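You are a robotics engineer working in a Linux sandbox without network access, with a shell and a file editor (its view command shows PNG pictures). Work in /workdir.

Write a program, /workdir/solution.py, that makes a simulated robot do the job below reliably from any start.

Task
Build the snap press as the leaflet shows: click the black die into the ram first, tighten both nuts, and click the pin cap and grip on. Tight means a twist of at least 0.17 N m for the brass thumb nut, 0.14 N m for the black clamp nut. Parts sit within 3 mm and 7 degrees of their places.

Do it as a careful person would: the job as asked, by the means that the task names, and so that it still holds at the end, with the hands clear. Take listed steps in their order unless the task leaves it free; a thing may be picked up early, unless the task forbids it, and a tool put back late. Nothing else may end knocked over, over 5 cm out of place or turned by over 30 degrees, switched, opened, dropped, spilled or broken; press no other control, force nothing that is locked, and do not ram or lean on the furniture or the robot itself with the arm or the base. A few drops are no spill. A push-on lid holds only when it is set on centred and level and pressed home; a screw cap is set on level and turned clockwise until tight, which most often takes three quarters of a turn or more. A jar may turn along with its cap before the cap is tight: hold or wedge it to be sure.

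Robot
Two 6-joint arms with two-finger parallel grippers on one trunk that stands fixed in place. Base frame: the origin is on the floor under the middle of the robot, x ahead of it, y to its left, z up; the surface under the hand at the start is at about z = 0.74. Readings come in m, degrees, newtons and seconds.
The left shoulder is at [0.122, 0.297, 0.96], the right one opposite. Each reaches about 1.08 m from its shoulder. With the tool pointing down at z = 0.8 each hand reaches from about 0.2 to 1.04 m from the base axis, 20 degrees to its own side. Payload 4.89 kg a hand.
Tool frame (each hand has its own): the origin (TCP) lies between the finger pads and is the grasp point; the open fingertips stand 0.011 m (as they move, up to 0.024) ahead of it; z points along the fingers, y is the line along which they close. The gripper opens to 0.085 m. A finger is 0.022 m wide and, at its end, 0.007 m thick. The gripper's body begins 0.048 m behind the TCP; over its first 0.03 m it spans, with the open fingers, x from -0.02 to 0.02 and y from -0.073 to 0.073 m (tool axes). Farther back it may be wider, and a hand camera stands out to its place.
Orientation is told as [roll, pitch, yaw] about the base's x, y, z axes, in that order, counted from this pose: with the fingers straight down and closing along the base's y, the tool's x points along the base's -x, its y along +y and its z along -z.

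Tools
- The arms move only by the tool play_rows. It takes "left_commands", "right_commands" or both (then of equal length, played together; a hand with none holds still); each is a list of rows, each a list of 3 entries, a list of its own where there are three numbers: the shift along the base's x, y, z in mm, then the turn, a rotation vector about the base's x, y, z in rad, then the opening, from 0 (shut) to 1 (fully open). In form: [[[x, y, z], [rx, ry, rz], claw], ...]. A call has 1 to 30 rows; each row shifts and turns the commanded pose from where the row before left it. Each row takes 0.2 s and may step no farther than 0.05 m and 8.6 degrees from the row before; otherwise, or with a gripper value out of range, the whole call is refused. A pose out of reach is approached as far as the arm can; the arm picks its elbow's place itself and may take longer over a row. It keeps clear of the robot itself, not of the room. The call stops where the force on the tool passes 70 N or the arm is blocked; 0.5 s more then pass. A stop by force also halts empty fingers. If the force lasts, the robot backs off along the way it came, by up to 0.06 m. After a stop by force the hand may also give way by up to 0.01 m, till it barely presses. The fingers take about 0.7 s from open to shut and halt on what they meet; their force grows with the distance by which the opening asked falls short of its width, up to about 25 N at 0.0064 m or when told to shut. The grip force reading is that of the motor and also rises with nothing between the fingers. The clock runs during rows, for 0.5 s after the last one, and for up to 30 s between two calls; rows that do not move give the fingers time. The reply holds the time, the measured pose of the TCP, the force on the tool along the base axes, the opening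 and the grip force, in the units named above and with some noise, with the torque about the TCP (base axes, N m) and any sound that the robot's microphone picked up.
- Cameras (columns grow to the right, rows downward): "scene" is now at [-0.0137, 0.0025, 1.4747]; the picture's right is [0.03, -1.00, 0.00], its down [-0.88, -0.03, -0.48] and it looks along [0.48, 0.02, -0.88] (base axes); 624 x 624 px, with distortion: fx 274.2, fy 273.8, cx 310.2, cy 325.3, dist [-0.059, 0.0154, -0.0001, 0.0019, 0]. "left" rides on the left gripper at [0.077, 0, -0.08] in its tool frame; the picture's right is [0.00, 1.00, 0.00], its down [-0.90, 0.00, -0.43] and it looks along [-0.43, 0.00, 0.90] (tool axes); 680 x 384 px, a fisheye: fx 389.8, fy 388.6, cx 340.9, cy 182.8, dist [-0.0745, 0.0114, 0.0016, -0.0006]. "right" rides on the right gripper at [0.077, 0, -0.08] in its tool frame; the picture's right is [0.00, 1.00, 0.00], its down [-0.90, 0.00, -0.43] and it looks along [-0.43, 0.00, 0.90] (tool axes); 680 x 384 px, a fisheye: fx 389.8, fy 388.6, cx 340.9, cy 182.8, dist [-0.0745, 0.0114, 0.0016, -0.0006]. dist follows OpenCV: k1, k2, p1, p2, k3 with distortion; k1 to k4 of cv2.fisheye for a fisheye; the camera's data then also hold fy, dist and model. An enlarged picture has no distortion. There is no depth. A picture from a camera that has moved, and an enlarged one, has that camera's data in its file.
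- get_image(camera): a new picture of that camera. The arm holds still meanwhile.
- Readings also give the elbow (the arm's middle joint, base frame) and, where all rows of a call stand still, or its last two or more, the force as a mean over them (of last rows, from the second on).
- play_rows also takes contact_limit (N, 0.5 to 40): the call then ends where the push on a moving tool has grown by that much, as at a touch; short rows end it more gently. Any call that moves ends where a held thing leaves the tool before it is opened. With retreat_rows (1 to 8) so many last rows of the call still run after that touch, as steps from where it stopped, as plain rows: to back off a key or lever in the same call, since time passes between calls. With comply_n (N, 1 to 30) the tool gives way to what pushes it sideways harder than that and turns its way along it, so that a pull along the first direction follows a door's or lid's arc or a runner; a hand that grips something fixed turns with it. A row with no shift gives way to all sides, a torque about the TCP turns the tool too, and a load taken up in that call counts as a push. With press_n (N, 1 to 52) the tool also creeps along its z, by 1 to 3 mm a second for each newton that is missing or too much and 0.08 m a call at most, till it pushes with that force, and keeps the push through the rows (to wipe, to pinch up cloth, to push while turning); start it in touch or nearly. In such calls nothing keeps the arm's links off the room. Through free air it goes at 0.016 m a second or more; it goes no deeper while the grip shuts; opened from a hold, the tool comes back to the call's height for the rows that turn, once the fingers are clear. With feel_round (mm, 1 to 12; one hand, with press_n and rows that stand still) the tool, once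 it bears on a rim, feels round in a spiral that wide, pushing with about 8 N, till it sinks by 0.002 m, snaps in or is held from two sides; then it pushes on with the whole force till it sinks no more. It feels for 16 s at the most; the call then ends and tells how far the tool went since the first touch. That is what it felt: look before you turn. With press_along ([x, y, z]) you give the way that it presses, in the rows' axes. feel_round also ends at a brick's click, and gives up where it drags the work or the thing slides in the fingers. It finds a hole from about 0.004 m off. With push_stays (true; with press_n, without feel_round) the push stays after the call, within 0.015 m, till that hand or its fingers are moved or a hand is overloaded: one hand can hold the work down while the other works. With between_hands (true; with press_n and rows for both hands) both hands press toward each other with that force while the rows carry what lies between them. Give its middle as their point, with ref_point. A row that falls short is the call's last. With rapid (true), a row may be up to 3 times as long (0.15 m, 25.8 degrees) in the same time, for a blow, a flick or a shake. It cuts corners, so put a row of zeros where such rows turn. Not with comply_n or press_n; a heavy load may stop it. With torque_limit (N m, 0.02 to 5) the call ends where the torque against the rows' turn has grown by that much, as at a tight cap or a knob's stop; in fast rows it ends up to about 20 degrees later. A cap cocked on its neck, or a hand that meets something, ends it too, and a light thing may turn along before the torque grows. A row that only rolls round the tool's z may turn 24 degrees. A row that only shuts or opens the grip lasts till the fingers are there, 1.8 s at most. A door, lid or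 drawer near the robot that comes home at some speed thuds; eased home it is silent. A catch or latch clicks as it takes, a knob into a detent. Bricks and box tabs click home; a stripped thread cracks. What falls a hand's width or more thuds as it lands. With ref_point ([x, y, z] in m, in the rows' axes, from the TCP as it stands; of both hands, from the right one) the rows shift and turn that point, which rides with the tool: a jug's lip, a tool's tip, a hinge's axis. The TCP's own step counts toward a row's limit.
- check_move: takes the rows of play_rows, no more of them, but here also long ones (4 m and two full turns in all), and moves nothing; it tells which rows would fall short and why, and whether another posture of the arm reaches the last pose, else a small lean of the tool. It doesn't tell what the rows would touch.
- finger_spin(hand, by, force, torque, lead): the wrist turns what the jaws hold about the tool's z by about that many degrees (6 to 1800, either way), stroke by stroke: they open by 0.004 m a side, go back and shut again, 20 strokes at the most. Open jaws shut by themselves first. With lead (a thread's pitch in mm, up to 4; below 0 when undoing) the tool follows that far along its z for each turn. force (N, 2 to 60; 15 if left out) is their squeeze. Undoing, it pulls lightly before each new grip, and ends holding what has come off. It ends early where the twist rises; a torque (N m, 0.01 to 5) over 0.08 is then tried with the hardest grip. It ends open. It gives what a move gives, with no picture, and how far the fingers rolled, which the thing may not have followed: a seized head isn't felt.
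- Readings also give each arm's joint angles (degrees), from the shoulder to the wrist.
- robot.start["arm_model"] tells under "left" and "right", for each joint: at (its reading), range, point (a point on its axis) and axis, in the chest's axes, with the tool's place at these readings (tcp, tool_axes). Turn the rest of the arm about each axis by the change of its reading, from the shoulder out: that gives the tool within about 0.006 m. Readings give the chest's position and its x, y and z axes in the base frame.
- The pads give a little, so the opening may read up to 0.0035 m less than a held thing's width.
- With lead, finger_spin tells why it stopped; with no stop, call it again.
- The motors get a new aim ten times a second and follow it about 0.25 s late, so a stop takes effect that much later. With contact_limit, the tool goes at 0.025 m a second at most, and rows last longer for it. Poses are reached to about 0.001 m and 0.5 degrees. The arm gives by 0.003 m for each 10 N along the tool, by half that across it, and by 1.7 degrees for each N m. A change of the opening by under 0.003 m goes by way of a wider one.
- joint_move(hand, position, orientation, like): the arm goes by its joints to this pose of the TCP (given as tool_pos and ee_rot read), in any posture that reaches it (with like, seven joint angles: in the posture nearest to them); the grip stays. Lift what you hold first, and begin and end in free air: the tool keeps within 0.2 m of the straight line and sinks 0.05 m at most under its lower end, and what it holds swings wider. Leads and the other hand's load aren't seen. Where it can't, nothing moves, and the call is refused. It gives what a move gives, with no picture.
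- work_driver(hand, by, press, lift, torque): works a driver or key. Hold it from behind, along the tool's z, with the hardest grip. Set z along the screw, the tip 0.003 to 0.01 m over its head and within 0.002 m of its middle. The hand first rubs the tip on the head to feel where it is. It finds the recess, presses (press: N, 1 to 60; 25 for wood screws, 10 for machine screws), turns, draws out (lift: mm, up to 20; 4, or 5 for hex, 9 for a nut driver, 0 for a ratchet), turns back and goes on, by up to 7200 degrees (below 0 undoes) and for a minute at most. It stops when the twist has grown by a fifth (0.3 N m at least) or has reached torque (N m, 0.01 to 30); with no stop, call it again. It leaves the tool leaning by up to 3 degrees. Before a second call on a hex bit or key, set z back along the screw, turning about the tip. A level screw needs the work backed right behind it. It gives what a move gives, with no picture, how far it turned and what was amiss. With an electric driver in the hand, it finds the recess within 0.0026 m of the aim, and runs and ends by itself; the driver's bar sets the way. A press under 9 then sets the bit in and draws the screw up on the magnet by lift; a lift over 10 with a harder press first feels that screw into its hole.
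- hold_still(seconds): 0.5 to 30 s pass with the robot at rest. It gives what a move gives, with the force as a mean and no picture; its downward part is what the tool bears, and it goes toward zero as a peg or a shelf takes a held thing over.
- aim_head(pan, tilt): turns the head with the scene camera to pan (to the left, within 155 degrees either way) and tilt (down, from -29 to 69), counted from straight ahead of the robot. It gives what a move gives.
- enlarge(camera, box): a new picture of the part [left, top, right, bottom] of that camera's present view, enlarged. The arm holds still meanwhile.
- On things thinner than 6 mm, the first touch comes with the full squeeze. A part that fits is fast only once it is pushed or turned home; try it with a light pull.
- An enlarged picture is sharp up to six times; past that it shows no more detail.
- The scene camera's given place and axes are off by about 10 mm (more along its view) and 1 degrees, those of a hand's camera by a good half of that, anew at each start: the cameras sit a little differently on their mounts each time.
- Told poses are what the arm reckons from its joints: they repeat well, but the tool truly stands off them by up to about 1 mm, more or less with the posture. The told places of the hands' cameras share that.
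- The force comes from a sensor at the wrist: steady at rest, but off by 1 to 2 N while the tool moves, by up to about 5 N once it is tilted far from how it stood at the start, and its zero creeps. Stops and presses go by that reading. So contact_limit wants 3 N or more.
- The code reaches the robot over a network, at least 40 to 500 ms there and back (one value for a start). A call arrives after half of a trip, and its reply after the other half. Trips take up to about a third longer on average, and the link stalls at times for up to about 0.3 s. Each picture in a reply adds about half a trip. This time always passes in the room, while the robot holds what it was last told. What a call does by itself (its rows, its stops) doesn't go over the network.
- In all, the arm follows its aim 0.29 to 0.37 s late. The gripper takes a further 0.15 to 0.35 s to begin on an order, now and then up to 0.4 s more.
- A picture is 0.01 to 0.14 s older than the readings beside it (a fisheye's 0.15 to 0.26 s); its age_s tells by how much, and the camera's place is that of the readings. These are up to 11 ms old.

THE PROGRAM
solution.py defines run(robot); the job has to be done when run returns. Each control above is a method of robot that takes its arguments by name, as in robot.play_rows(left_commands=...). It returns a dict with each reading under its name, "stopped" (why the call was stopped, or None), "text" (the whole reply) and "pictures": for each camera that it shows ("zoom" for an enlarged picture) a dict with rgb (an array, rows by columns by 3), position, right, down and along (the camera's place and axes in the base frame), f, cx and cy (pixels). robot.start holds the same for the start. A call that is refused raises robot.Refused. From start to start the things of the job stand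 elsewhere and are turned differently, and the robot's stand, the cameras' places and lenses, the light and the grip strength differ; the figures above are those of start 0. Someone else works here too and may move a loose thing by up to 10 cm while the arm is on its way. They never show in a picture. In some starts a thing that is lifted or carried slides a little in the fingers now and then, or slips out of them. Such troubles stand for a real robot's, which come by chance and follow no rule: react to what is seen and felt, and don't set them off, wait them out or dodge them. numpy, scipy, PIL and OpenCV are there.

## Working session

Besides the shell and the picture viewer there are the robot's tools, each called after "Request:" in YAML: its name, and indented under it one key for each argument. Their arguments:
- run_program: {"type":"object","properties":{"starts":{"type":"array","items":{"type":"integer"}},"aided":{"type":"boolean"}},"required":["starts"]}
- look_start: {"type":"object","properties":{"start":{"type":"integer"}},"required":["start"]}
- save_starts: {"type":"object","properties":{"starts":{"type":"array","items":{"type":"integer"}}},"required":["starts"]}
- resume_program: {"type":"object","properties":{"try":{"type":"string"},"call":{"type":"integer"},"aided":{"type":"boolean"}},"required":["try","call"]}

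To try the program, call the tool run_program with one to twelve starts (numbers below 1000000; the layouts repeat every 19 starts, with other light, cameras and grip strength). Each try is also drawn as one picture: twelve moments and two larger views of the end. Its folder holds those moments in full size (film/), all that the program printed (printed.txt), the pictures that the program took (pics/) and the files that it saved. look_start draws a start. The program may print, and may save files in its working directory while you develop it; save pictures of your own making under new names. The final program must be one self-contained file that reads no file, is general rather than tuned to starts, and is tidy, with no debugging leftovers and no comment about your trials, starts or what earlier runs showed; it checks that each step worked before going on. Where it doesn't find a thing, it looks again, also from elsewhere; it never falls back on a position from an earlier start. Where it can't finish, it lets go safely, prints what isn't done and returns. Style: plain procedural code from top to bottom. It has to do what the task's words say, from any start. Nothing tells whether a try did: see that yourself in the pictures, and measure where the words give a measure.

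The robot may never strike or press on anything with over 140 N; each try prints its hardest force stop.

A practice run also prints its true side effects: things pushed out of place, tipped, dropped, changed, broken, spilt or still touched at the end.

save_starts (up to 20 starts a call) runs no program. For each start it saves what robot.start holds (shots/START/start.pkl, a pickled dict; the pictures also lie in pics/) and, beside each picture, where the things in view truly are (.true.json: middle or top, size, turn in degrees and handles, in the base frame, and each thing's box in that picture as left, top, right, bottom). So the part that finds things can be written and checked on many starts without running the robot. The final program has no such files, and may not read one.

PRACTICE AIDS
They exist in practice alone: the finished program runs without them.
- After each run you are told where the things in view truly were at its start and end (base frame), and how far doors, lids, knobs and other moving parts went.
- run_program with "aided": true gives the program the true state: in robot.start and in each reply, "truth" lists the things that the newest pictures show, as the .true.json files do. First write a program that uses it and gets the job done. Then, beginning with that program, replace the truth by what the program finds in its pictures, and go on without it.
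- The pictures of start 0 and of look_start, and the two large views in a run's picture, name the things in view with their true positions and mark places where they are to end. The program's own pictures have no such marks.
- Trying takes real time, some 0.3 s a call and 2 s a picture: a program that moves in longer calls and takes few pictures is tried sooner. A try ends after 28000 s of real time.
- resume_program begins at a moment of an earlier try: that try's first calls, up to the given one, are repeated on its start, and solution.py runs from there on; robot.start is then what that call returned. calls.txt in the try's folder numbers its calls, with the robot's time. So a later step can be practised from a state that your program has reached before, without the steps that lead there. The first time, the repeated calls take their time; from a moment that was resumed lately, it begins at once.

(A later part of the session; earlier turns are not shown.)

Request:
run_program:
  starts: [0,1,2,6,7,18,3,11,15,16]

```text
start 0: the program ran to its end; ended at 1378 s after 649 calls; force stops 0; side effects: none; picture: runs/046_start0/film.png
truly, at the start (base frame, m): brass die middle [0.364, 0.365, 0.761], turned -71.0 degrees; edge guide middle [0.243, 0.252, 0.76], turned 70.0 degrees; press head middle [0.45, 0.092, 0.796], turned -89.0 degrees; return spring middle [0.412, 0.3, 0.763], turned -34.0 degrees; ram middle [0.375, 0.215, 0.785], turned -57.0 degrees; press lever middle [0.507, -0.232, 0.771], turned 0.0 degrees; pivot pin middle [0.407, -0.253, 0.767], turned -102.0 degrees; brass thumb nut middle [0.222, -0.019, 0.749], turned -101.0 degrees; black clamp nut middle [0.274, -0.227, 0.757], turned 47.0 degrees; black die middle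 [0.447, 0.361, 0.761], turned -169.0 degrees; lever grip middle [0.428, -0.386, 0.779], turned 121.0 degrees; pin cap middle [0.288, -0.036, 0.757], turned 54.0 degrees; snap press leaflet middle [0.707, -0.088, 0.873], turned -102.0 degrees; press frame middle [0.437, -0.05, 0.809], turned -90.0 degrees; snap press kit board middle [0.407, -0.05, 0.755], turned -90.0 degrees
truly, at the end (base frame, m): brass die middle [0.388, -0.051, 0.779], turned -117.0 degrees; edge guide middle [0.428, -0.051, 0.779], turned -90.0 degrees; press head middle [0.439, -0.05, 0.87], turned -90.0 degrees; return spring middle [0.387, -0.05, 0.871], turned -20.0 degrees; ram middle [0.388, -0.05, 0.859], turned -149.0 degrees; press lever middle [0.353, -0.052, 0.902], turned -89.0 degrees; pivot pin middle [0.425, -0.053, 0.905], turned -169.0 degrees; brass thumb nut middle [0.431, -0.092, 0.778], turned -144.0 degrees; black clamp nut middle [0.488, -0.05, 0.868], turned -23.0 degrees; black die middle [0.389, -0.05, 0.82], turned -50.0 degrees; lever grip middle [0.27, -0.053, 0.898], turned 88.0 degrees; pin cap middle [0.425, -0.028, 0.905], turned 1.0 degrees
The thumb nut takes a twist of 0.40 N m.
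The clamp nut takes a twist of 0.36 N m.
The snap press is built.

start 1: the program ran to its end; ended at 1534 s after 655 calls; force stops 0; side effects: none; picture: runs/046_start1/film.png
truly, at the start (base frame, m): brass die middle [0.558, 0.378, 0.761], turned -156.0 degrees; edge guide middle [0.533, 0.138, 0.763], turned 45.0 degrees; press head middle [0.68, 0.265, 0.793], turned -133.0 degrees; return spring middle [0.456, 0.314, 0.763], turned -83.0 degrees; ram middle [0.465, 0.239, 0.785], turned 61.0 degrees; press lever middle [0.607, -0.232, 0.771], turned 0.0 degrees; pivot pin middle [0.507, -0.253, 0.767], turned -101.0 degrees; brass thumb nut middle [0.333, -0.405, 0.749], turned -124.0 degrees; black clamp nut middle [0.608, -0.355, 0.757], turned -21.0 degrees; black die middle [0.386, 0.344, 0.761], turned -14.0 degrees; lever grip middle [0.325, -0.304, 0.77], turned 0.0 degrees; pin cap middle [0.554, -0.265, 0.757], turned 138.0 degrees; press frame middle [0.537, -0.05, 0.809], turned -90.0 degrees; snap press kit board middle [0.507, -0.05, 0.755], turned -90.0 degrees; snap press leaflet middle [0.795, -0.05, 0.873], turned -86.0 degrees
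truly, at the end (base frame, m): brass die middle [0.488, -0.049, 0.779], turned 171.0 degrees; edge guide middle [0.53, -0.049, 0.779], turned -90.0 degrees; press head middle [0.539, -0.049, 0.87], turned -90.0 degrees; return spring middle [0.487, -0.05, 0.871], turned -72.0 degrees; ram middle [0.488, -0.049, 0.859], turned 63.0 degrees; press lever middle [0.453, -0.05, 0.902], turned -90.0 degrees; pivot pin middle [0.525, -0.053, 0.905], turned -160.0 degrees; brass thumb nut middle [0.532, -0.091, 0.778], turned -134.0 degrees; black clamp nut middle [0.589, -0.049, 0.868], turned 66.0 degrees; black die middle [0.489, -0.049, 0.82], turned 137.0 degrees; lever grip middle [0.371, -0.05, 0.898], turned 93.0 degrees; pin cap middle [0.525, -0.027, 0.905], turned 1.0 degrees
The thumb nut takes a twist of 0.37 N m.
The clamp nut takes a twist of 0.31 N m.
TROUBLE 441 the ram with die does not sit in its place
The snap press is built.

start 2: the program ran to its end; ended at 1329 s after 618 calls; force stops 0; side effects: none; picture: runs/046_start2/film.png
truly, at the start (base frame, m): brass die middle [0.424, -0.032, 0.761], turned -7.0 degrees; edge guide middle [0.389, 0.091, 0.759], turned 70.0 degrees; press head middle [0.5, 0.351, 0.794], turned 64.0 degrees; return spring middle [0.466, -0.06, 0.763], turned 12.0 degrees; ram middle [0.479, 0.2, 0.785], turned 12.0 degrees; press lever middle [0.657, -0.282, 0.771], turned 0.0 degrees; pivot pin middle [0.557, -0.303, 0.767], turned -103.0 degrees; brass thumb nut middle [0.584, -0.245, 0.757], turned -55.0 degrees; black clamp nut middle [0.627, -0.467, 0.757], turned 100.0 degrees; black die middle [0.587, -0.206, 0.761], turned -170.0 degrees; lever grip middle [0.614, -0.359, 0.779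], turned 140.0 degrees; pin cap middle [0.48, -0.507, 0.757], turned -90.0 degrees; press frame middle [0.587, -0.1, 0.809], turned -90.0 degrees; snap press kit board middle [0.557, -0.1, 0.755], turned -90.0 degrees; snap press leaflet middle [0.831, -0.046, 0.873], turned -89.0 degrees
truly, at the end (base frame, m): brass die middle [0.539, -0.099, 0.779], turned -9.0 degrees; edge guide middle [0.579, -0.1, 0.779], turned -90.0 degrees; press head middle [0.589, -0.099, 0.87], turned -90.0 degrees; return spring middle [0.537, -0.1, 0.871], turned 0.0 degrees; ram middle [0.538, -0.099, 0.859], turned 108.0 degrees; press lever middle [0.503, -0.101, 0.902], turned -89.0 degrees; pivot pin middle [0.575, -0.102, 0.905], turned -167.0 degrees; brass thumb nut middle [0.581, -0.141, 0.778], turned -64.0 degrees; black clamp nut middle [0.639, -0.099, 0.868], turned -168.0 degrees; black die middle [0.539, -0.099, 0.82], turned -52.0 degrees; lever grip middle [0.42, -0.102, 0.898], turned 82.0 degrees; pin cap middle [0.575, -0.076, 0.905], turned -179.0 degrees
The thumb nut takes a twist of 0.40 N m.
The clamp nut takes a twist of 0.30 N m.
The snap press is built.

start 6: the program ran to its end; ended at 1556 s after 703 calls; force stops 0; side effects: none; picture: runs/046_start6/film.png
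truly, at the start (base frame, m): brass die middle [0.253, -0.014, 0.752], turned 80.0 degrees; edge guide middle [0.359, 0.448, 0.763], turned 126.0 degrees; press head middle [0.426, 0.195, 0.796], turned -135.0 degrees; return spring middle [0.311, 0.111, 0.763], turned -162.0 degrees; ram middle [0.218, 0.248, 0.776], turned 157.0 degrees; press lever middle [0.507, -0.132, 0.771], turned 0.0 degrees; pivot pin middle [0.407, -0.153, 0.767], turned -103.0 degrees; brass thumb nut middle [0.437, -0.071, 0.757], turned 138.0 degrees; black clamp nut middle [0.412, -0.278, 0.757], turned 58.0 degrees; black die middle [0.506, 0.346, 0.761], turned -86.0 degrees; lever grip middle [0.447, -0.41, 0.752], turned 179.0 degrees; pin cap middle [0.313, -0.216, 0.757], turned 139.0 degrees; snap press leaflet middle [0.717, 0.063, 0.873], turned -100.0 degrees; press frame middle [0.437, 0.05, 0.809], turned -90.0 degrees
truly, at the end (base frame, m): brass die middle [0.388, 0.049, 0.779], turned 123.0 degrees; edge guide middle [0.428, 0.049, 0.779], turned -90.0 degrees; press head middle [0.439, 0.05, 0.87], turned -90.0 degrees; return spring middle [0.388, 0.05, 0.871], turned 124.0 degrees; ram middle [0.388, 0.049, 0.859], turned 9.0 degrees; press lever middle [0.353, 0.05, 0.902], turned -90.0 degrees; pivot pin middle [0.425, 0.047, 0.905], turned -29.0 degrees; brass thumb nut middle [0.431, 0.008, 0.778], turned 102.0 degrees; black clamp nut middle [0.488, 0.05, 0.868], turned 109.0 degrees; black die middle [0.389, 0.049, 0.82], turned -59.0 degrees; lever grip middle [0.27, 0.049, 0.898], turned 91.0 degrees; pin cap middle [0.425, 0.072, 0.905], turned -180.0 degrees
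The thumb nut takes a twist of 0.37 N m.
The clamp nut takes a twist of 0.34 N m.
LOST ram with die 7.9
The snap press is built.

start 7: the program ran to its end; ended at 1538 s after 670 calls; force stops 0; side effects: none; picture: runs/046_start7/film.png
truly, at the start (base frame, m): brass die middle [0.689, 0.125, 0.752], turned -86.0 degrees; edge guide middle [0.519, 0.336, 0.763], turned 93.0 degrees; press head middle [0.592, 0.51, 0.792], turned 120.0 degrees; return spring middle [0.396, 0.117, 0.763], turned -147.0 degrees; ram middle [0.481, 0.231, 0.785], turned -86.0 degrees; press lever middle [0.607, -0.132, 0.771], turned 0.0 degrees; pivot pin middle [0.507, -0.153, 0.767], turned -103.0 degrees; brass thumb nut middle [0.531, -0.23, 0.757], turned -54.0 degrees; black clamp nut middle [0.468, -0.331, 0.757], turned 50.0 degrees; black die middle [0.593, 0.147, 0.761], turned -55.0 degrees; lever grip middle [0.466, -0.068, 0.779], turned -139.0 degrees; pin cap middle [0.553, -0.273, 0.757], turned 179.0 degrees; press frame middle [0.537, 0.05, 0.809], turned -90.0 degrees; snap press kit board middle [0.507, 0.05, 0.755], turned -90.0 degrees; snap press leaflet middle [0.802, 0.088, 0.873], turned -83.0 degrees
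truly, at the end (base frame, m): brass die middle [0.488, 0.051, 0.779], turned -20.0 degrees; edge guide middle [0.53, 0.05, 0.779], turned -90.0 degrees; press head middle [0.539, 0.051, 0.87], turned -90.0 degrees; return spring middle [0.488, 0.051, 0.871], turned -122.0 degrees; ram middle [0.489, 0.051, 0.859], turned -45.0 degrees; press lever middle [0.454, 0.051, 0.902], turned -90.0 degrees; pivot pin middle [0.526, 0.048, 0.905], turned -144.0 degrees; brass thumb nut middle [0.532, 0.009, 0.778], turned -45.0 degrees; black clamp nut middle [0.589, 0.051, 0.868], turned 114.0 degrees; black die middle [0.49, 0.051, 0.82], turned -83.0 degrees; lever grip middle [0.371, 0.051, 0.898], turned -89.0 degrees; pin cap middle [0.526, 0.074, 0.905], turned 3.0 degrees
The thumb nut takes a twist of 0.37 N m.
The clamp nut takes a twist of 0.35 N m.
The snap press is built.

start 18: the program ran to its end; ended at 2089 s after 1143 calls; force stops 0; side effects: none; picture: runs/046_start18/film.png
truly, at the start (base frame, m): brass die middle [0.51, 0.076, 0.758], turned -61.0 degrees; edge guide middle [0.428, 0.037, 0.763], turned 103.0 degrees; press head middle [0.622, 0.202, 0.796], turned -86.0 degrees; return spring middle [0.609, 0.355, 0.754], turned -136.0 degrees; ram middle [0.623, 0.003, 0.785], turned -147.0 degrees; press lever middle [0.657, -0.282, 0.771], turned 0.0 degrees; pivot pin middle [0.557, -0.303, 0.767], turned -103.0 degrees; brass thumb nut middle [0.374, -0.334, 0.749], turned 45.0 degrees; black clamp nut middle [0.6, -0.54, 0.752], turned -101.0 degrees; black die middle [0.703, 0.083, 0.752], turned 41.0 degrees; lever grip middle [0.433, -0.257, 0.779], turned 78.0 degrees; pin cap middle [0.381, -0.275,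 0.748], turned -31.0 degrees; press frame middle [0.587, -0.1, 0.809], turned -90.0 degrees; snap press kit board middle [0.557, -0.1, 0.755], turned -90.0 degrees; snap press leaflet middle [0.848, -0.103, 0.873], turned -95.0 degrees
truly, at the end (base frame, m): brass die middle [0.54, -0.099, 0.779], turned -116.0 degrees; edge guide middle [0.581, -0.1, 0.779], turned -90.0 degrees; press head middle [0.59, -0.1, 0.87], turned -90.0 degrees; return spring middle [0.54, -0.1, 0.871], turned 121.0 degrees; ram middle [0.54, -0.1, 0.859], turned 132.0 degrees; press lever middle [0.505, -0.1, 0.902], turned -90.0 degrees; pivot pin middle [0.577, -0.103, 0.905], turned -170.0 degrees; brass thumb nut middle [0.583, -0.142, 0.778], turned 77.0 degrees; black clamp nut middle [0.64, -0.1, 0.868], turned -28.0 degrees; black die middle [0.541, -0.1, 0.82], turned 6.0 degrees; lever grip middle [0.422, -0.101, 0.898], turned 90.0 degrees; pin cap middle [0.577, -0.077, 0.905], turned -179.0 degrees
The thumb nut takes a twist of 0.36 N m.
TROUBLE 749 the clamp nut does not go into its place
The clamp nut takes a twist of 0.32 N m.
The snap press is built.

start 3: the program ran to its end; ended at 1384 s after 657 calls; force stops 0; side effects: none; picture: runs/046_start3/film.png
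truly, at the start (base frame, m): brass die middle [0.418, -0.193, 0.761], turned -65.0 degrees; edge guide middle [0.59, 0.311, 0.763], turned -151.0 degrees; press head middle [0.492, 0.198, 0.796], turned -99.0 degrees; return spring middle [0.499, 0.293, 0.763], turned 111.0 degrees; ram middle [0.265, 0.12, 0.776], turned 21.0 degrees; press lever middle [0.557, -0.282, 0.771], turned 0.0 degrees; pivot pin middle [0.457, -0.303, 0.767], turned -101.0 degrees; brass thumb nut middle [0.473, -0.499, 0.757], turned -143.0 degrees; black clamp nut middle [0.58, -0.449, 0.757], turned 45.0 degrees; black die middle [0.286, -0.182, 0.752], turned -150.0 degrees; lever grip middle [0.266, -0.254, 0.77], turned 109.0 degrees; pin cap middle [0.356, -0.136, 0.757], turned -94.0 degrees; snap press leaflet middle [0.733, -0.14, 0.873], turned -96.0 degrees; press frame middle [0.487, -0.1, 0.809], turned -90.0 degrees; snap press kit board middle [0.457, -0.1, 0.755], turned -90.0 degrees
truly, at the end (base frame, m): brass die middle [0.438, -0.1, 0.779], turned -94.0 degrees; edge guide middle [0.478, -0.1, 0.779], turned -90.0 degrees; press head middle [0.488, -0.1, 0.87], turned -90.0 degrees; return spring middle [0.436, -0.1, 0.871], turned 44.0 degrees; ram middle [0.437, -0.1, 0.859], turned -149.0 degrees; press lever middle [0.402, -0.1, 0.902], turned -90.0 degrees; pivot pin middle [0.474, -0.103, 0.905], turned 0.0 degrees; brass thumb nut middle [0.481, -0.142, 0.778], turned -93.0 degrees; black clamp nut middle [0.538, -0.1, 0.868], turned 105.0 degrees; black die middle [0.438, -0.1, 0.82], turned 52.0 degrees; lever grip middle [0.32, -0.1, 0.898], turned 87.0 degrees; pin cap middle [0.474, -0.078, 0.905], turned -180.0 degrees
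The thumb nut takes a twist of 0.37 N m.
The clamp nut takes a twist of 0.32 N m.
LOST spring 14.0
LOST ram with die 16.8
The snap press is built.

start 11: the program ran to its end; ended at 1289 s after 636 calls; force stops 0; side effects: none; picture: runs/046_start11/film.png
truly, at the start (base frame, m): brass die middle [0.456, -0.021, 0.752], turned -11.0 degrees; edge guide middle [0.743, 0.29, 0.763], turned -76.0 degrees; press head middle [0.684, 0.138, 0.796], turned -84.0 degrees; return spring middle [0.433, 0.038, 0.751], turned -100.0 degrees; ram middle [0.591, 0.043, 0.785], turned 14.0 degrees; press lever middle [0.707, -0.282, 0.771], turned 0.0 degrees; pivot pin middle [0.607, -0.303, 0.767], turned -101.0 degrees; brass thumb nut middle [0.516, -0.193, 0.757], turned 66.0 degrees; black clamp nut middle [0.582, -0.226, 0.757], turned -16.0 degrees; black die middle [0.497, -0.078, 0.761], turned 53.0 degrees; lever grip middle [0.808, -0.37, 0.77], turned 177.0 degrees; pin cap middle [0.49, -0.353, 0.757], turned 142.0 degrees; press frame middle [0.637, -0.1, 0.809], turned -90.0 degrees; snap press kit board middle [0.607, -0.1, 0.755], turned -90.0 degrees; snap press leaflet middle [0.88, -0.106, 0.873], turned -93.0 degrees
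truly, at the end (base frame, m): brass die middle [0.589, -0.1, 0.779], turned 49.0 degrees; edge guide middle [0.628, -0.099, 0.779], turned -90.0 degrees; press head middle [0.639, -0.099, 0.87], turned -90.0 degrees; return spring middle [0.586, -0.099, 0.871], turned -48.0 degrees; ram middle [0.587, -0.099, 0.859], turned -165.0 degrees; press lever middle [0.553, -0.099, 0.902], turned -90.0 degrees; pivot pin middle [0.625, -0.102, 0.905], turned -166.0 degrees; brass thumb nut middle [0.631, -0.142, 0.778], turned 41.0 degrees; black clamp nut middle [0.688, -0.099, 0.868], turned 39.0 degrees; black die middle [0.589, -0.099, 0.82], turned 146.0 degrees; lever grip middle [0.47, -0.1, 0.898], turned -89.0 degrees; pin cap middle [0.625, -0.076, 0.905], turned 1.0 degrees
The thumb nut takes a twist of 0.37 N m.
The clamp nut takes a twist of 0.31 N m.
The snap press is built.

start 15: the program ran to its end; ended at 672 s after 268 calls; force stops 0; side effects: none; picture: runs/046_start15/film.png
truly, at the start (base frame, m): brass die middle [0.402, -0.012, 0.752], turned -148.0 degrees; edge guide middle [0.539, 0.324, 0.763], turned -61.0 degrees; press head middle [0.573, 0.11, 0.796], turned 103.0 degrees; return spring middle [0.627, 0.371, 0.754], turned -84.0 degrees; ram middle [0.744, 0.293, 0.751], turned -180.0 degrees; press lever middle [0.657, -0.282, 0.771], turned 0.0 degrees; pivot pin middle [0.557, -0.303, 0.767], turned -103.0 degrees; brass thumb nut middle [0.685, -0.462, 0.757], turned -179.0 degrees; black clamp nut middle [0.374, -0.105, 0.749], turned -151.0 degrees; black die middle [0.478, 0.007, 0.761], turned -114.0 degrees; lever grip middle [0.431, -0.438, 0.779], turned -71.0 degrees; pin cap middle [0.518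, -0.35, 0.757], turned 174.0 degrees; press frame middle [0.587, -0.1, 0.809], turned -90.0 degrees; snap press kit board middle [0.557, -0.1, 0.755], turned -90.0 degrees; snap press leaflet middle [0.845, -0.077, 0.873], turned -93.0 degrees
truly, at the end (base frame, m): brass die middle [0.537, -0.101, 0.779], turned -132.0 degrees; edge guide middle [0.577, -0.1, 0.779], turned -90.0 degrees; press head middle [0.573, 0.11, 0.796], turned 103.0 degrees; return spring middle [0.627, 0.371, 0.754], turned -84.0 degrees; ram middle [0.471, 0.214, 0.785], turned -74.0 degrees; press lever middle [0.657, -0.282, 0.771], turned 0.0 degrees; pivot pin middle [0.557, -0.303, 0.767], turned -103.0 degrees; brass thumb nut middle [0.58, -0.142, 0.778], turned -148.0 degrees; black clamp nut middle [0.374, -0.105, 0.749], turned -151.0 degrees; black die middle [0.471, 0.214, 0.825], turned -35.0 degrees; lever grip middle [0.431, -0.438, 0.779], turned -71.0 degrees; pin cap middle [0.518, -0.35, 0.757], turned 174.0 degrees
TROUBLE 226 the thumb nut does not sit in its place
TROUBLE 245 the thumb nut does not sit in its place
TROUBLE 264 the thumb nut does not sit in its place
Not done: screw the thumb nut on; tighten the thumb nut; put the head on the column; screw the clamp nut on; tighten the clamp nut; stand the spring on the head; put the ram through the spring; pin the lever to the head; click the cap on the pin; click the grip on the lever.

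start 16: the program ran to its end; ended at 1291 s after 619 calls; force stops 0; side effects: none; picture: runs/046_start16/film.png
truly, at the start (base frame, m): brass die middle [0.387, -0.187, 0.752], turned 174.0 degrees; edge guide middle [0.596, 0.195, 0.763], turned -106.0 degrees; press head middle [0.572, 0.341, 0.795], turned -124.0 degrees; return spring middle [0.739, 0.247, 0.754], turned -15.0 degrees; ram middle [0.399, 0.313, 0.776], turned -96.0 degrees; press lever middle [0.657, -0.282, 0.771], turned 0.0 degrees; pivot pin middle [0.557, -0.303, 0.767], turned -103.0 degrees; brass thumb nut middle [0.452, -0.346, 0.757], turned -38.0 degrees; black clamp nut middle [0.543, -0.402, 0.757], turned 86.0 degrees; black die middle [0.702, 0.038, 0.752], turned 170.0 degrees; lever grip middle [0.689, -0.473, 0.779], turned -19.0 degrees; pin cap middle [0.366, -0.261, 0.748], turned 31.0 degrees; press frame middle [0.587, -0.1, 0.809], turned -90.0 degrees; snap press kit board middle [0.557, -0.1, 0.755], turned -90.0 degrees; snap press leaflet middle [0.85, -0.013, 0.873], turned -95.0 degrees
truly, at the end (base frame, m): brass die middle [0.538, -0.099, 0.779], turned 176.0 degrees; edge guide middle [0.578, -0.1, 0.779], turned -90.0 degrees; press head middle [0.588, -0.1, 0.87], turned -90.0 degrees; return spring middle [0.537, -0.099, 0.871], turned -28.0 degrees; ram middle [0.538, -0.099, 0.859], turned -96.0 degrees; press lever middle [0.503, -0.1, 0.902], turned -90.0 degrees; pivot pin middle [0.575, -0.103, 0.905], turned -155.0 degrees; brass thumb nut middle [0.581, -0.142, 0.778], turned -29.0 degrees; black clamp nut middle [0.638, -0.1, 0.868], turned 152.0 degrees; black die middle [0.539, -0.099, 0.82], turned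 -1.0 degrees; lever grip middle [0.42, -0.099, 0.898], turned 93.0 degrees; pin cap middle [0.575, -0.077, 0.905], turned 0.0 degrees
TROUBLE 69 the black die does not sit in its place
The thumb nut takes a twist of 0.37 N m.
The clamp nut takes a twist of 0.29 N m.
The snap press is built.
```

```bash
cd /workdir; ls; wc -l src/*; cat build.sh; cat dev/brief.sh
```

```text
D
G
__pycache__
build.sh
dev
mont.py
pics
runs
shots
solution.py
src
start0
tab.py
    25 src/00_head.py
    68 src/10_math.py
    74 src/20_mesh.py
   136 src/25_parts.py
   234 src/30_vision.py
   361 src/40_arm.py
    99 src/50_survey.py
   231 src/55_find.py
   171 src/60_plan.py
   265 src/70_handle.py
   389 src/80_build.py
    68 src/90_run.py
  2121 total
#!/bin/bash
# build.sh [dev file]: with a dev file, adds the helpers and that file; without, builds the final program
cd /workdir
if [ -n "$1" ]; then cat src/*.py dev/devkit.py "$@" > solution.py; else cat src/*.py > solution.py; fi
python3 -m py_compile solution.py && wc -l solution.py
#!/bin/bash
# brief.sh RUNDIR...: only the lines that tell of something odd
for d in "$@"; do echo "=== $d"; python3 - "$d" <<'PY'
import re,sys
L=open(sys.argv[1]+'/log.txt').read().split('\n'); t0=0; times=[]
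for l in L:
    odd=False
    m=re.search(r' l (-?[\d.]+) ',l)
    if ' loose ' in l: odd=float(m[1])<0.8 or float(re.search(r'moved ([\d.]+)',l)[1])>6
    elif ' in hand ' in l: odd=float(m[1])<0.7 or max(abs(float(x)) for x in re.search(r' d \[([^\]]*)\]',l)[1].split())>2.5
    elif ' slid ' in l: odd='False' in l
    elif ' confirm ' in l: odd=float(re.search(r' s ([\d.]+)',l)[1])<0.5 or max(abs(float(x)) for x in re.search(r'off seat \[([^\]]*)\]',l)[1].split())>1.6 or float(re.search(r'tilt ([\d.]+)',l)[1])>3
    elif ' sight ' in l: odd=float(re.search(r' s ([\d.]+)',l)[1])<0.5
    elif ' pinch ' in l: l=l[:l.index(')')+7]+' n=%d'%l.count('/'); odd=True
    elif ' == ' in l: odd='False' in l; t=int(re.search(r' (\d+)s\]',l)[1]); times.append(t-t0); t0=t
    elif ' push ' in l: odd=float(re.search(r'short (-?[\d.]+)',l)[1])>1.8 and not 6<float(re.search(r'short (-?[\d.]+)',l)[1])<9
    elif re.search('NOWAY|ROOM|ASIDE|TROUBLE|LOST|SEEK|sought|pop|thud|feel_round|check_move (?!,)',l) and not l.startswith(('    ','  File')): odd=True
    if odd: print(re.sub(r' +',' ',l)[:190])
print('times',times)
PY
done
```

```bash
cd /workdir; cat src/80_build* src/90_run*
```

```text
# ---------------------------------------------------------------- putting parts in place

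def tool_for(hand, seat):
    """The tool's pose with the held part in the seat."""
    name, H = S["held"][hand]
    return aligned(name, seat, S["aim"][hand] @ H) @ inv(H)


def region(name):
    """Which of the edge points of what the part sits on lie near its seat."""
    centre, half = SEATS[name][4]
    return (np.abs(PARTS[SEATS[name][0]]["shape"]["point"] - centre) < half).all(1)


def vantage(hand, name, hover):
    """The tool pose near hover from which the hand's camera sees most of the part's seat."""
    on, cloud, load = SEATS[name][0], obstacles(hand=OTHER[hand]), S["held"][hand]
    shape = {key: value if key == "tri" else value[region(name)] for key, value in PARTS[on]["shape"].items()}
    side = unit(np.cross(Z, hover[:3, 1]))
    best = -np.inf, hover
    for by in [a * side + b * hover[:3, 1] + c * Z for a in (0, 35, -35, 70, -70) for b in (0, 45, -45) for c in (0, 35)]:
        T = shifted(hover, by)
        if not by.any() or (posture(hand, T)[0] > 2 and clearance(hand, T, S["width"][hand], cloud, load) > 8):
            view = dict(lens_at(hand, T), tool=T)
            seen = len(outline(shape, pose_of(on), view, screens_for(view, on), 400))
            best = max(best, (np.log(seen + 3) - np.linalg.norm(by) / 110 - 0.3 * by.any(), T), key=lambda b: b[0])
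    return best[1]


def sight(hand, name):
    """The pose of what the part sits on, as the hand's camera sees it near the seat."""
    on = SEATS[name][0]
    view = close_view(hand, apply(pose_of(on), PARTS[on]["shape"]["point"][region(name)]), 14)
    spread = dict(frame=[1, 1, 0.3, 0.1, 0.1, 0.15], head=[1, 1, 0.15, 0.1, 0.1, 0.8], lever=[1, 1, 1, 0.3, 2, 2])[on]
    return fit([view], on, pose_of(on), spread, (3, 2.5, 2, 1.4, 1, 0.7, 0.5, 0.4), screens_for(view, on))


def relax(hand, idle):
    """Backs off till the tool hardly presses on anything; idle is the force that it reads in free air."""
    for _ in range(3):
        load, z = force_on(hand) - idle, tool(hand)[:3, 2]
        if np.linalg.norm(load) < 2.5:
            break
        shift_by(hand, 0.15 * load + 0.2 * (load @ z) * z, 4, rest=2)
    S["aim"][hand] = tool(hand)


def push_home(hand, W, way, push):
    """Moves the tool along way to W, yielding to the side, till it meets a push of so many newtons; returns how far short it stays."""
    short = lambda: (W - tool(hand))[:3, 3] @ way
    for _ in range(4):
        if not shift_by(hand, (short() + 0.3 * push) * way, push / 6, rest=2, contact_limit=push)["stopped"]:
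            break
        for _ in range(12):
            load = force_on(hand) - S["idle"][hand]
            if -load @ way > push:
                return short()
            aside = load - (load @ way) * way
            shift_by(hand, 0.8 * way + 0.1 * aside * (np.linalg.norm(aside) > 2), rest=2)
    return short()


def slide_in(hand, seat, way, depth, push=10, slack=1.8):
    """Slides the held part along way into its seat, trying all round where it sticks; True if it got to within slack mm of it."""
    W = tool_for(hand, seat)
    settle(hand, shifted(W, -(depth + 3) * way), way)
    S["idle"][hand] = force_on(hand)
    for yaw in range(0, 420, 60):
        short = push_home(hand, W, way, push)
        relax(hand, S["idle"][hand])
        if short < slack or not holding(hand):
            return short < slack
        shift_by(hand, -2.5 * way)
        play(hand, [shifted(W, 2.2 * swing(Z, way) @ level(yaw) - (short + 3.5) * way)], stride=0.8, contact_limit=4)
    return False


def click_in(hand, seat, way, depth):
    """Pushes the held part into its seat, harder by steps, while a busy other hand pushes back; True if it was heard to click."""
    S["clicked"] = False
    if slide_in(hand, seat, way, depth, 10, 3):
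        for _ in range(12):
            if S["clicked"] or (S["idle"][hand] - force_on(hand)) @ way > 18:
                break
            shift_by(hand, 0.8 * way)
            if S["busy"]:
                shift_by(S["busy"], -0.8 * way)
        for pushing in filter(None, [hand, S["busy"]]):
            relax(pushing, S["idle"][pushing])
    return S["clicked"]


def probe_in(hand, seat, way, depth):
    """Slides the lever between the cheeks, a little above the ram, and tries farther to either side where it meets one of them."""
    for aside in (0, 0.6, -0.6, 1.2, -1.2, 0.3, -0.3, 1.8, -1.8, 2.4, -2.4):
        W = shifted(tool_for(hand, seat), aside * np.cross(Z, way))
        settle(hand, shifted(W, -(depth + 3) * way), way)
        if not shift_by(hand, 9 * way, 1.2, rest=0, contact_limit=4)["stopped"]:
            if not shift_by(hand, (depth - 6) * way, 2, contact_limit=8)["stopped"]:
                return True
        shift_by(hand, -((tool(hand) - W)[:3, 3] @ way + depth + 3) * way, 4)
    return False


def seat_stations(name, hands=HANDS, suits=None, beside=()):
    """The part's seat as a goal for the planner; beside are points to be kept clear as well."""
    seat, way, depth = seat_of(name)
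    seats = [seat, seat @ EITHER_WAY_UP[name]] if name in EITHER_WAY_UP else [seat]
    return [station(name, T, np.vstack([obstacles(name), *beside]), hands, (depth + 15) * way, suits) for T in seats]


def install(name, enter=slide_in, goals=None, start=None):
    """Takes a part to its seat and gets it in with enter; returns the hand, which still holds it.

    start(hand, seat) may choose the tool's pose at the seat once the part is in the hand.
    """
    hand, on = None, SEATS[name][0]
    for _ in range(6):
        if not (hand and S["held"][hand]):
            hand, W = bring(name, goals or (lambda: seat_stations(name)))
        seat, way, depth = seat_of(name)
        H = S["held"][hand][1] @ upending(name, W @ S["held"][hand][1], seat)
        S["held"][hand] = name, H
        W = start(hand, seat) if start else aligned(name, seat, W @ H) @ inv(H)
        hover = shifted(W, -(depth + 15) * way)
        look = vantage(hand, name, hover)
        if not carry(hand, look):
            lay_aside(hand)
            continue
        if on == "ram" and look_at_loose(hand, on) > 5:
            if not ram_stands(on):
                raise RuntimeError("the ram no longer stands ready for the die")
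            continue
        base = pose_of(on) if on == "ram" else sight(hand, name)
        if on != "frame":
            S["at"][on] = base
        seat, way, depth = seat_of(name, base)
        W = tool_for(hand, seat)
        if not ((np.allclose(look, hover) or carry(hand, shifted(W, -(depth + 15) * way))) and can_finish(hand, W)):
            lay_aside(hand)
        elif enter(hand, seat, way, depth) and holding(hand):
            return hand
        else:
            draw_out(hand)
    raise RuntimeError(f"the {name} does not go into its place")


def withdraw(hand):
    S["busy"] = None if S["busy"] == hand else S["busy"]
    ungrip(hand)
    play(hand, [backed(S["aim"][hand], 12), backed(S["aim"][hand], 45)], stride=15)


def confirm(hand, name):
    """Looks at a part that was let go of, and fails unless it sits in its place."""
    view = close_view(hand, box_of(name, S["at"][name], 10))
    screens, seat = screens_for(view, name), seat_of(name)[0]
    T = fit([view], name, S["at"][name], [1, 1, 1, 1.2, 1.2, 1.2], (3, 2, 1.4, 1, 0.7, 0.5), screens)
    if support(view, PARTS[name]["shape"], T, screens, 0.5).mean() < 0.35:
        seek([name])
    else:
        S["at"][name] = T
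    if np.linalg.norm(middle(name, S["at"][name]) - middle(name, seat)) > 3 or angle(S["at"][name][:3, 2], seat[:3, 2]) > 6:
        raise RuntimeError(f"the {name} does not sit in its place")


# ---------------------------------------------------------------- nuts

def axial(W, G):
    """Only grasps from above the top of a round part, along its axis, will do."""
    return np.where((G[:, 2, 2] < -0.999) & (np.hypot(G[:, 0, 3], G[:, 1, 3]) < 1), 0, np.inf)


def free_sweep(hand, W, width):
    """The tool's pose at the start of the longest clockwise stroke that it has room for at W, and that stroke in degrees."""
    cloud = obstacles("thumb nut", "clamp nut")
    poses = [turned(W, turn(Z, heading(S["press"][:3, 0]) - heading(W[:3, 1]) - a), W[:3, 3]) for a in range(0, 360, 3)]
    free = [spare > 4 and min(clearance(hand, shifted(T, h * Z), width + 6, cloud) for h in (0, 8)) > 1.2
            for T, spare in zip(poses, posture(hand, np.array(poses))[0])]
    runs = np.array([(free * 2 + [False]).index(False, i) - i for i in range(len(free))])
    best = np.argmax(runs + 3 * np.array([T[:3, 0] @ W[:3, 0] for T in poses]))
    return poses[best], 3 * (min(runs[best], 61) - 1)


def run_down(hand, sweep, step):
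    """Turns the nut by as many strokes as one call holds; returns their number, or 0 if the twist rose."""
    z, wide = S["aim"][hand][:3, 2], S["width"][hand] + 6
    rolls = lambda by, most, claw: [[[0, 0, 0], (z * np.radians(by) / (abs(by) // most + 1)).tolist(), claw / 85]] * int(abs(by) // most + 1)
    stroke = rolls(0, 1, 0) + rolls(sweep, step, 0) + rolls(0, 1, 0) + rolls(0, 1, wide) + rolls(-sweep, 22, wide)
    count, S["claw"][hand] = max(30 // len(stroke), 1), wide
    if order("play_rows", **{hand + "_commands": stroke * count}, torque_limit=0.09)["stopped"]:
        S["aim"][hand] = tool(hand)
        set_claw(hand, wide)
        return 0
    return count


def on_stud(name):
    T, (seat, _, depth) = S["at"].get(name), seat_of(name)
    return T is not None and apart(name, T, seat) < depth + 3 and np.linalg.norm((T - seat)[:2, 3]) < 3.5 and angle(T[:3, 2], Z) < 8


def screw_on(name, pitch):
    """Sets a nut on its stud, or takes hold of it there, and turns it down till the twist rises."""
    seat, (G, widths, poor) = seat_of(name)[0], grasps(name)
    if on_stud(name):
        hand, g = "right", np.argmin(poor + axial(None, G))
        if not seize(hand, name, g, free_sweep(hand, pose(S["at"][name][:3, 3]) @ G[g], widths[g])[0]):
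            raise RuntimeError(f"the {name} cannot be gripped on its stud")
    else:
        hand = install(name, lambda *place: slide_in(*place, 5, place[3] - 2), lambda: seat_stations(name, suits=axial),
                       lambda hand, seat: free_sweep(hand, tool_for(hand, seat), S["width"][hand])[0])
    top, sweep = tool(hand), min(free_sweep(hand, tool_for(hand, seat), S["width"][hand])[1], 108)
    length, turns, rises = (top @ S["held"][hand][1] - seat)[2, 3], 0, 0
    while rises < 2 and turns < length / pitch + 4:
        strokes = run_down(hand, sweep, 22 if (turns + 1.3) * pitch < length and not rises else 7)
        turns, rises = turns + max(strokes, 0.3) * sweep / 360, 0 if strokes else rises + 1
        play(hand, [shifted(top, -min(turns * pitch, length) * Z)], rest=0)
    withdraw(hand)
    confirm(hand, name)


def pinch_round(name, aim):
    """Turns a nut by one stroke between the shut fingertips of both hands, till the twist reaches aim; returns the twist.

    Two arms bear on the rim far harder than one pair of jaws, which slips on smooth metal before the nut is tight.
    """
    radius, centre = PARTS[name]["holds"][0][0] / 2, np.r_[S["at"][name][:2, 3], seat_of(name)[0][2, 3] + 11.5]
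    ways, start = {hand: SIDE[hand] * S["press"][:3, :2] for hand in HANDS}, {}
    for hand in sorted(HANDS, key=lambda hand: np.linalg.norm(tool(hand)[:3, 3] - centre)):
        R, S["claw"][hand] = S["press"][:3, :3] @ turn(X, -42 * SIDE[hand]) @ DOWN, 0
        start[hand] = pose(centre + ways[hand] @ [-1, radius + 4] - R @ [0, -7 * SIDE[hand], tip(0)], R)
        go(hand, shifted(start[hand], 40 * Z))
    for hand in HANDS:
        if play(hand, [shifted(start[hand], 12 * Z), start[hand]], stride=7, rest=3, contact_limit=7)["stopped"]:
            raise RuntimeError(f"the {hand} hand does not get down beside the {name}")
        S["idle"][hand] = force_on(hand)
        shift_by(hand, ways[hand] @ [0, -8], 1, contact_limit=4)
    twist, load = 0, dict.fromkeys(HANDS, (0, 0))
    for step in range(21):
        move_both({hand: ways[hand] @ [0.75 * (step > 3), np.clip(0.17 * (load[hand][1] - 30), -2, 1)] for hand in HANDS})
        load = {hand: (force_on(hand) - S["idle"][hand]) @ ways[hand] for hand in HANDS}
        twist = max(twist, -(load["left"][0] + load["right"][0]) * radius / 1000)
        if twist > aim or (step > 2 and min(load["left"][1], load["right"][1]) < 10):
            break
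    move_both({hand: ways[hand] @ [-1.5, 9] for hand in HANDS})
    move_both(dict.fromkeys(HANDS, 40 * Z))
    return twist


def tighten(name, tight):
    """Turns a nut that is down till it takes a good two times the twist that counts as tight."""
    for _ in range(4):
        twist = pinch_round(name, 2.1 * tight)
        if twist > 1.7 * tight:
            print(f"The {name} takes a twist of {twist:.2f} N m.")
            return
    raise RuntimeError(f"the {name} takes a twist of only {twist:.2f} N m")


# ---------------------------------------------------------------- the steps of the leaflet

def leaning(towards, degrees):
    """A cost for tool poses that do not point about so many degrees off the vertical, towards a direction in the press's axes."""
    aim = S["press"][:3, :3] @ (np.sin(np.radians(degrees)) * towards - np.cos(np.radians(degrees)) * Z)
    return lambda W, G: (angle(W[:, :3, 2], aim) / 20) ** 2


def ram_stands(name):
    """Whether the ram stands firmly on its flange, where a hand can get at its top."""
    T, (seat, way, depth) = S["at"][name], seat_of("black die", S["at"][name])
    return angle(T[:3, 2], Z) < 2.5 and np.ptp(floor(apply(T, ring(4, 0)), 0)) < 1 \
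        and np.isfinite(station("black die", seat, obstacles(name, "black die"), HANDS, (depth + 15) * way, axial)["best"]).any()


def click_die():
    """Stands the ram on its flange and clicks the die into it; a die that has come unlatched is taken out and put in anew."""
    name = "ram with die" if "ram with die" in S["at"] else "ram"
    for _ in range(3):
        if not S["clicked"]:
            locate([name] if name != "ram" else [name, "black die"])
            if not ram_stands(name):
                set_down(*bring(name, lambda: stopovers(name, obstacles(name), HANDS, [-Z])))
    if not S["clicked"]:
        if name != "ram":
            S["at"]["ram"] = S["at"].pop(name)
            S["at"]["black die"] = seat_of("black die")[0]
        hand = install("black die", click_in)
        withdraw(hand)
        confirm(hand, "black die")
    if "ram" in S["at"]:
        S["at"].pop("black die", None)
        S["at"]["ram with die"] = S["at"].pop("ram")


def put_on(name, push=10, slack=1.8):
    hand = install(name, lambda *place: slide_in(*place, push, slack))
    withdraw(hand)
    confirm(hand, name)


def put_head_on():
    put_on("head", 12)
    S["at"]["head"] = S["press"] @ CLAMPED


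def put_ram_in():
    click_die()
    hand = install("ram with die", lambda *place: slide_in(*place, 5, 4))
    if not S["clicked"]:
        draw_out(hand)
        raise RuntimeError("the black die came unlatched on its way in")
    withdraw(hand)
    confirm(hand, "ram with die")


def line_up_eye():
    """Brings the hole in the lever, which the left hand holds, in line with those in the cheeks, as the right hand's camera sees them."""
    if not take_viewpoint("right", apply(S["at"]["head"], [-10, 0, 78]), 260, (80, 100, 60, 120), (55, 42, 68)):
        raise RuntimeError("the right hand finds no place from which to see the lever")
    for _ in range(4):
        lever = tool("left") @ S["held"]["left"][1]
        view = close_view("right", np.vstack([box_of("lever", lever, 5), apply(S["at"]["head"], corners([-17, -17, 20], [60, 17, 95]))]))
        reaches = 3, 2, 1.4, 1, 0.7, 0.5, 0.4
        S["at"]["head"] = head = fit([view], "head", S["at"]["head"], [1, 0.7, 1, 0.2, 0.5, 0.3], reaches, screens_for(view, "head"))
        lever = shifted(lever, -apply(inv(head), lever[:3, 3])[1] * head[:3, 1])
        lever = fit([view], "lever", lever, [1.5, 0.2, 1.5, 0.2, 1.5, 0.2], reaches, screens_for(view, "lever"))
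        S["held"]["left"] = "lever", inv(tool("left")) @ lever
        seat, across_it = shifted(seat_of("lever")[0], -3.6 * Z), head[:3, 1]
        miss, pitch = (seat - lever)[:3, 3], rotvec(seat[:3, :3] @ lever[:3, :3].T) @ across_it
        miss -= (miss @ across_it) * across_it
        if np.linalg.norm(miss) < 0.7:
            return
        goal = turned(S["aim"]["left"], turn(across_it, np.degrees(pitch)), lever[:3, 3])
        play("left", [goal, shifted(goal, miss)], stride=1, twist=1, rest=2)
    if np.linalg.norm(miss) > 1.5:
        raise RuntimeError("the lever's hole does not come in line with the cheeks")


def pin_stations():
    return seat_stations("pin", ["right"], leaning(Y, 40))


def cap_stations(pin_tool):
    """The cap's seat for the left hand, with room to spare beside the right one, which is at pin_tool."""
    return seat_stations("cap", ["left"], leaning(-Y, 40), [arm_cloud("right", shifted(pin_tool, 5 * S["press"][:3, 1]), 45)])


def hinge_lever():
    """The left hand holds the lever while the right one pushes the pin through; then the right one backs the pin for the cap."""
    W = bring("pin", pin_stations, pick=False)[1]
    bring("cap", lambda: cap_stations(W), pick=False)
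    room = [arm_cloud("right", shifted(W, -back * S["press"][:3, 1]), 45) for back in (0, 50)]
    S["busy"] = install("lever", probe_in, lambda: seat_stations("lever", ["left"], leaning(X, 20), room))
    line_up_eye()
    install("pin", lambda *place: slide_in(*place, 7, 2.5), pin_stations)
    withdraw("left")
    S["at"]["lever"], S["busy"] = S["at"]["head"] @ HINGED, "right"


def back_pin():
    """Takes hold of the pin's head again and pushes the pin home."""
    leg = plan("pin", pin_stations(), ["right"])
    if leg:
        bring("cap", lambda: cap_stations(leg[2]), pick=False)
    if not (leg and seize("right", "pin", *leg[1:3])):
        raise RuntimeError("the pin cannot be gripped in its place")
    seat, way, _ = seat_of("pin")
    S["busy"], S["idle"]["right"] = "right", force_on("right")
    push_home("right", tool_for("right", seat), way, 7)
    relax("right", S["idle"]["right"])


def click_cap():
    if not S["held"]["right"]:
        back_pin()
    install("cap", click_in, lambda: cap_stations(tool("right")))
    for hand in HANDS:
        withdraw(hand)
    confirm("left", "cap")
    confirm("right", "pin")


def click_grip():
    hand = install("grip", click_in)
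    withdraw(hand)
    confirm(hand, "grip")


# ---------------------------------------------------------------- the job

def free_hands():
    """Lets go of a part that stays in its place by itself, lays any other aside, and parks both hands."""
    for hand in ("right", "left") if S["busy"] == "left" else HANDS:
        if S["held"][hand] and not holding(hand):
            S["held"][hand], S["width"][hand] = None, 0
        if S["held"][hand] and engaged(S["held"][hand][0], tool(hand) @ S["held"][hand][1]):
            if S["held"][hand][0] in ("thumb nut", "clamp nut") or S["busy"] == hand == "right":
                withdraw(hand)
            else:
                draw_out(hand)
        S["busy"] = None if S["busy"] == hand else S["busy"]
        lay_aside(hand)
    S["busy"] = None
    for hand in HANDS:
        park(hand)


STEPS = [
    ("find the kit", survey),
    ("click the black die into the ram", click_die),
    ("put the brass die in the anvil", lambda: put_on("brass die")),
    ("lay the edge guide over the studs", lambda: put_on("edge guide")),
    ("screw the thumb nut on", lambda: screw_on("thumb nut", 1.0)),
    ("tighten the thumb nut", lambda: tighten("thumb nut", 0.17)),
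    ("put the head on the column", put_head_on),
    ("screw the clamp nut on", lambda: screw_on("clamp nut", 1.25)),
    ("tighten the clamp nut", lambda: tighten("clamp nut", 0.14)),
    ("stand the spring on the head", lambda: put_on("spring", 4, 3)),
    ("put the ram through the spring", put_ram_in),
    ("pin the lever to the head", hinge_lever),
    ("click the cap on the pin", click_cap),
    ("click the grip on the lever", click_grip),
]


def attempt(action):
    """Runs the action; False, with the trouble printed, if it could not be finished."""
    try:
        action()
        return True
    except (RuntimeError, S["robot"].Refused) as trouble:
        print(f"Trouble: {trouble}.")
        return False


def perform(step):
    """Does a step, and starts it afresh if it goes wrong; True once it has worked."""
    S["barred"] = []
    for _ in range(3):
        if attempt(step):
            return True
        if not any(attempt(free_hands) for _ in range(3)):
            break
    return False


def run(robot):
    begin(robot)
    for done, (_, step) in enumerate(STEPS):
        if not perform(step):
            print("Not done: " + "; ".join(words for words, _ in STEPS[done:]) + ".")
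            return
    attempt(free_hands)
    print("The snap press is built.")
```

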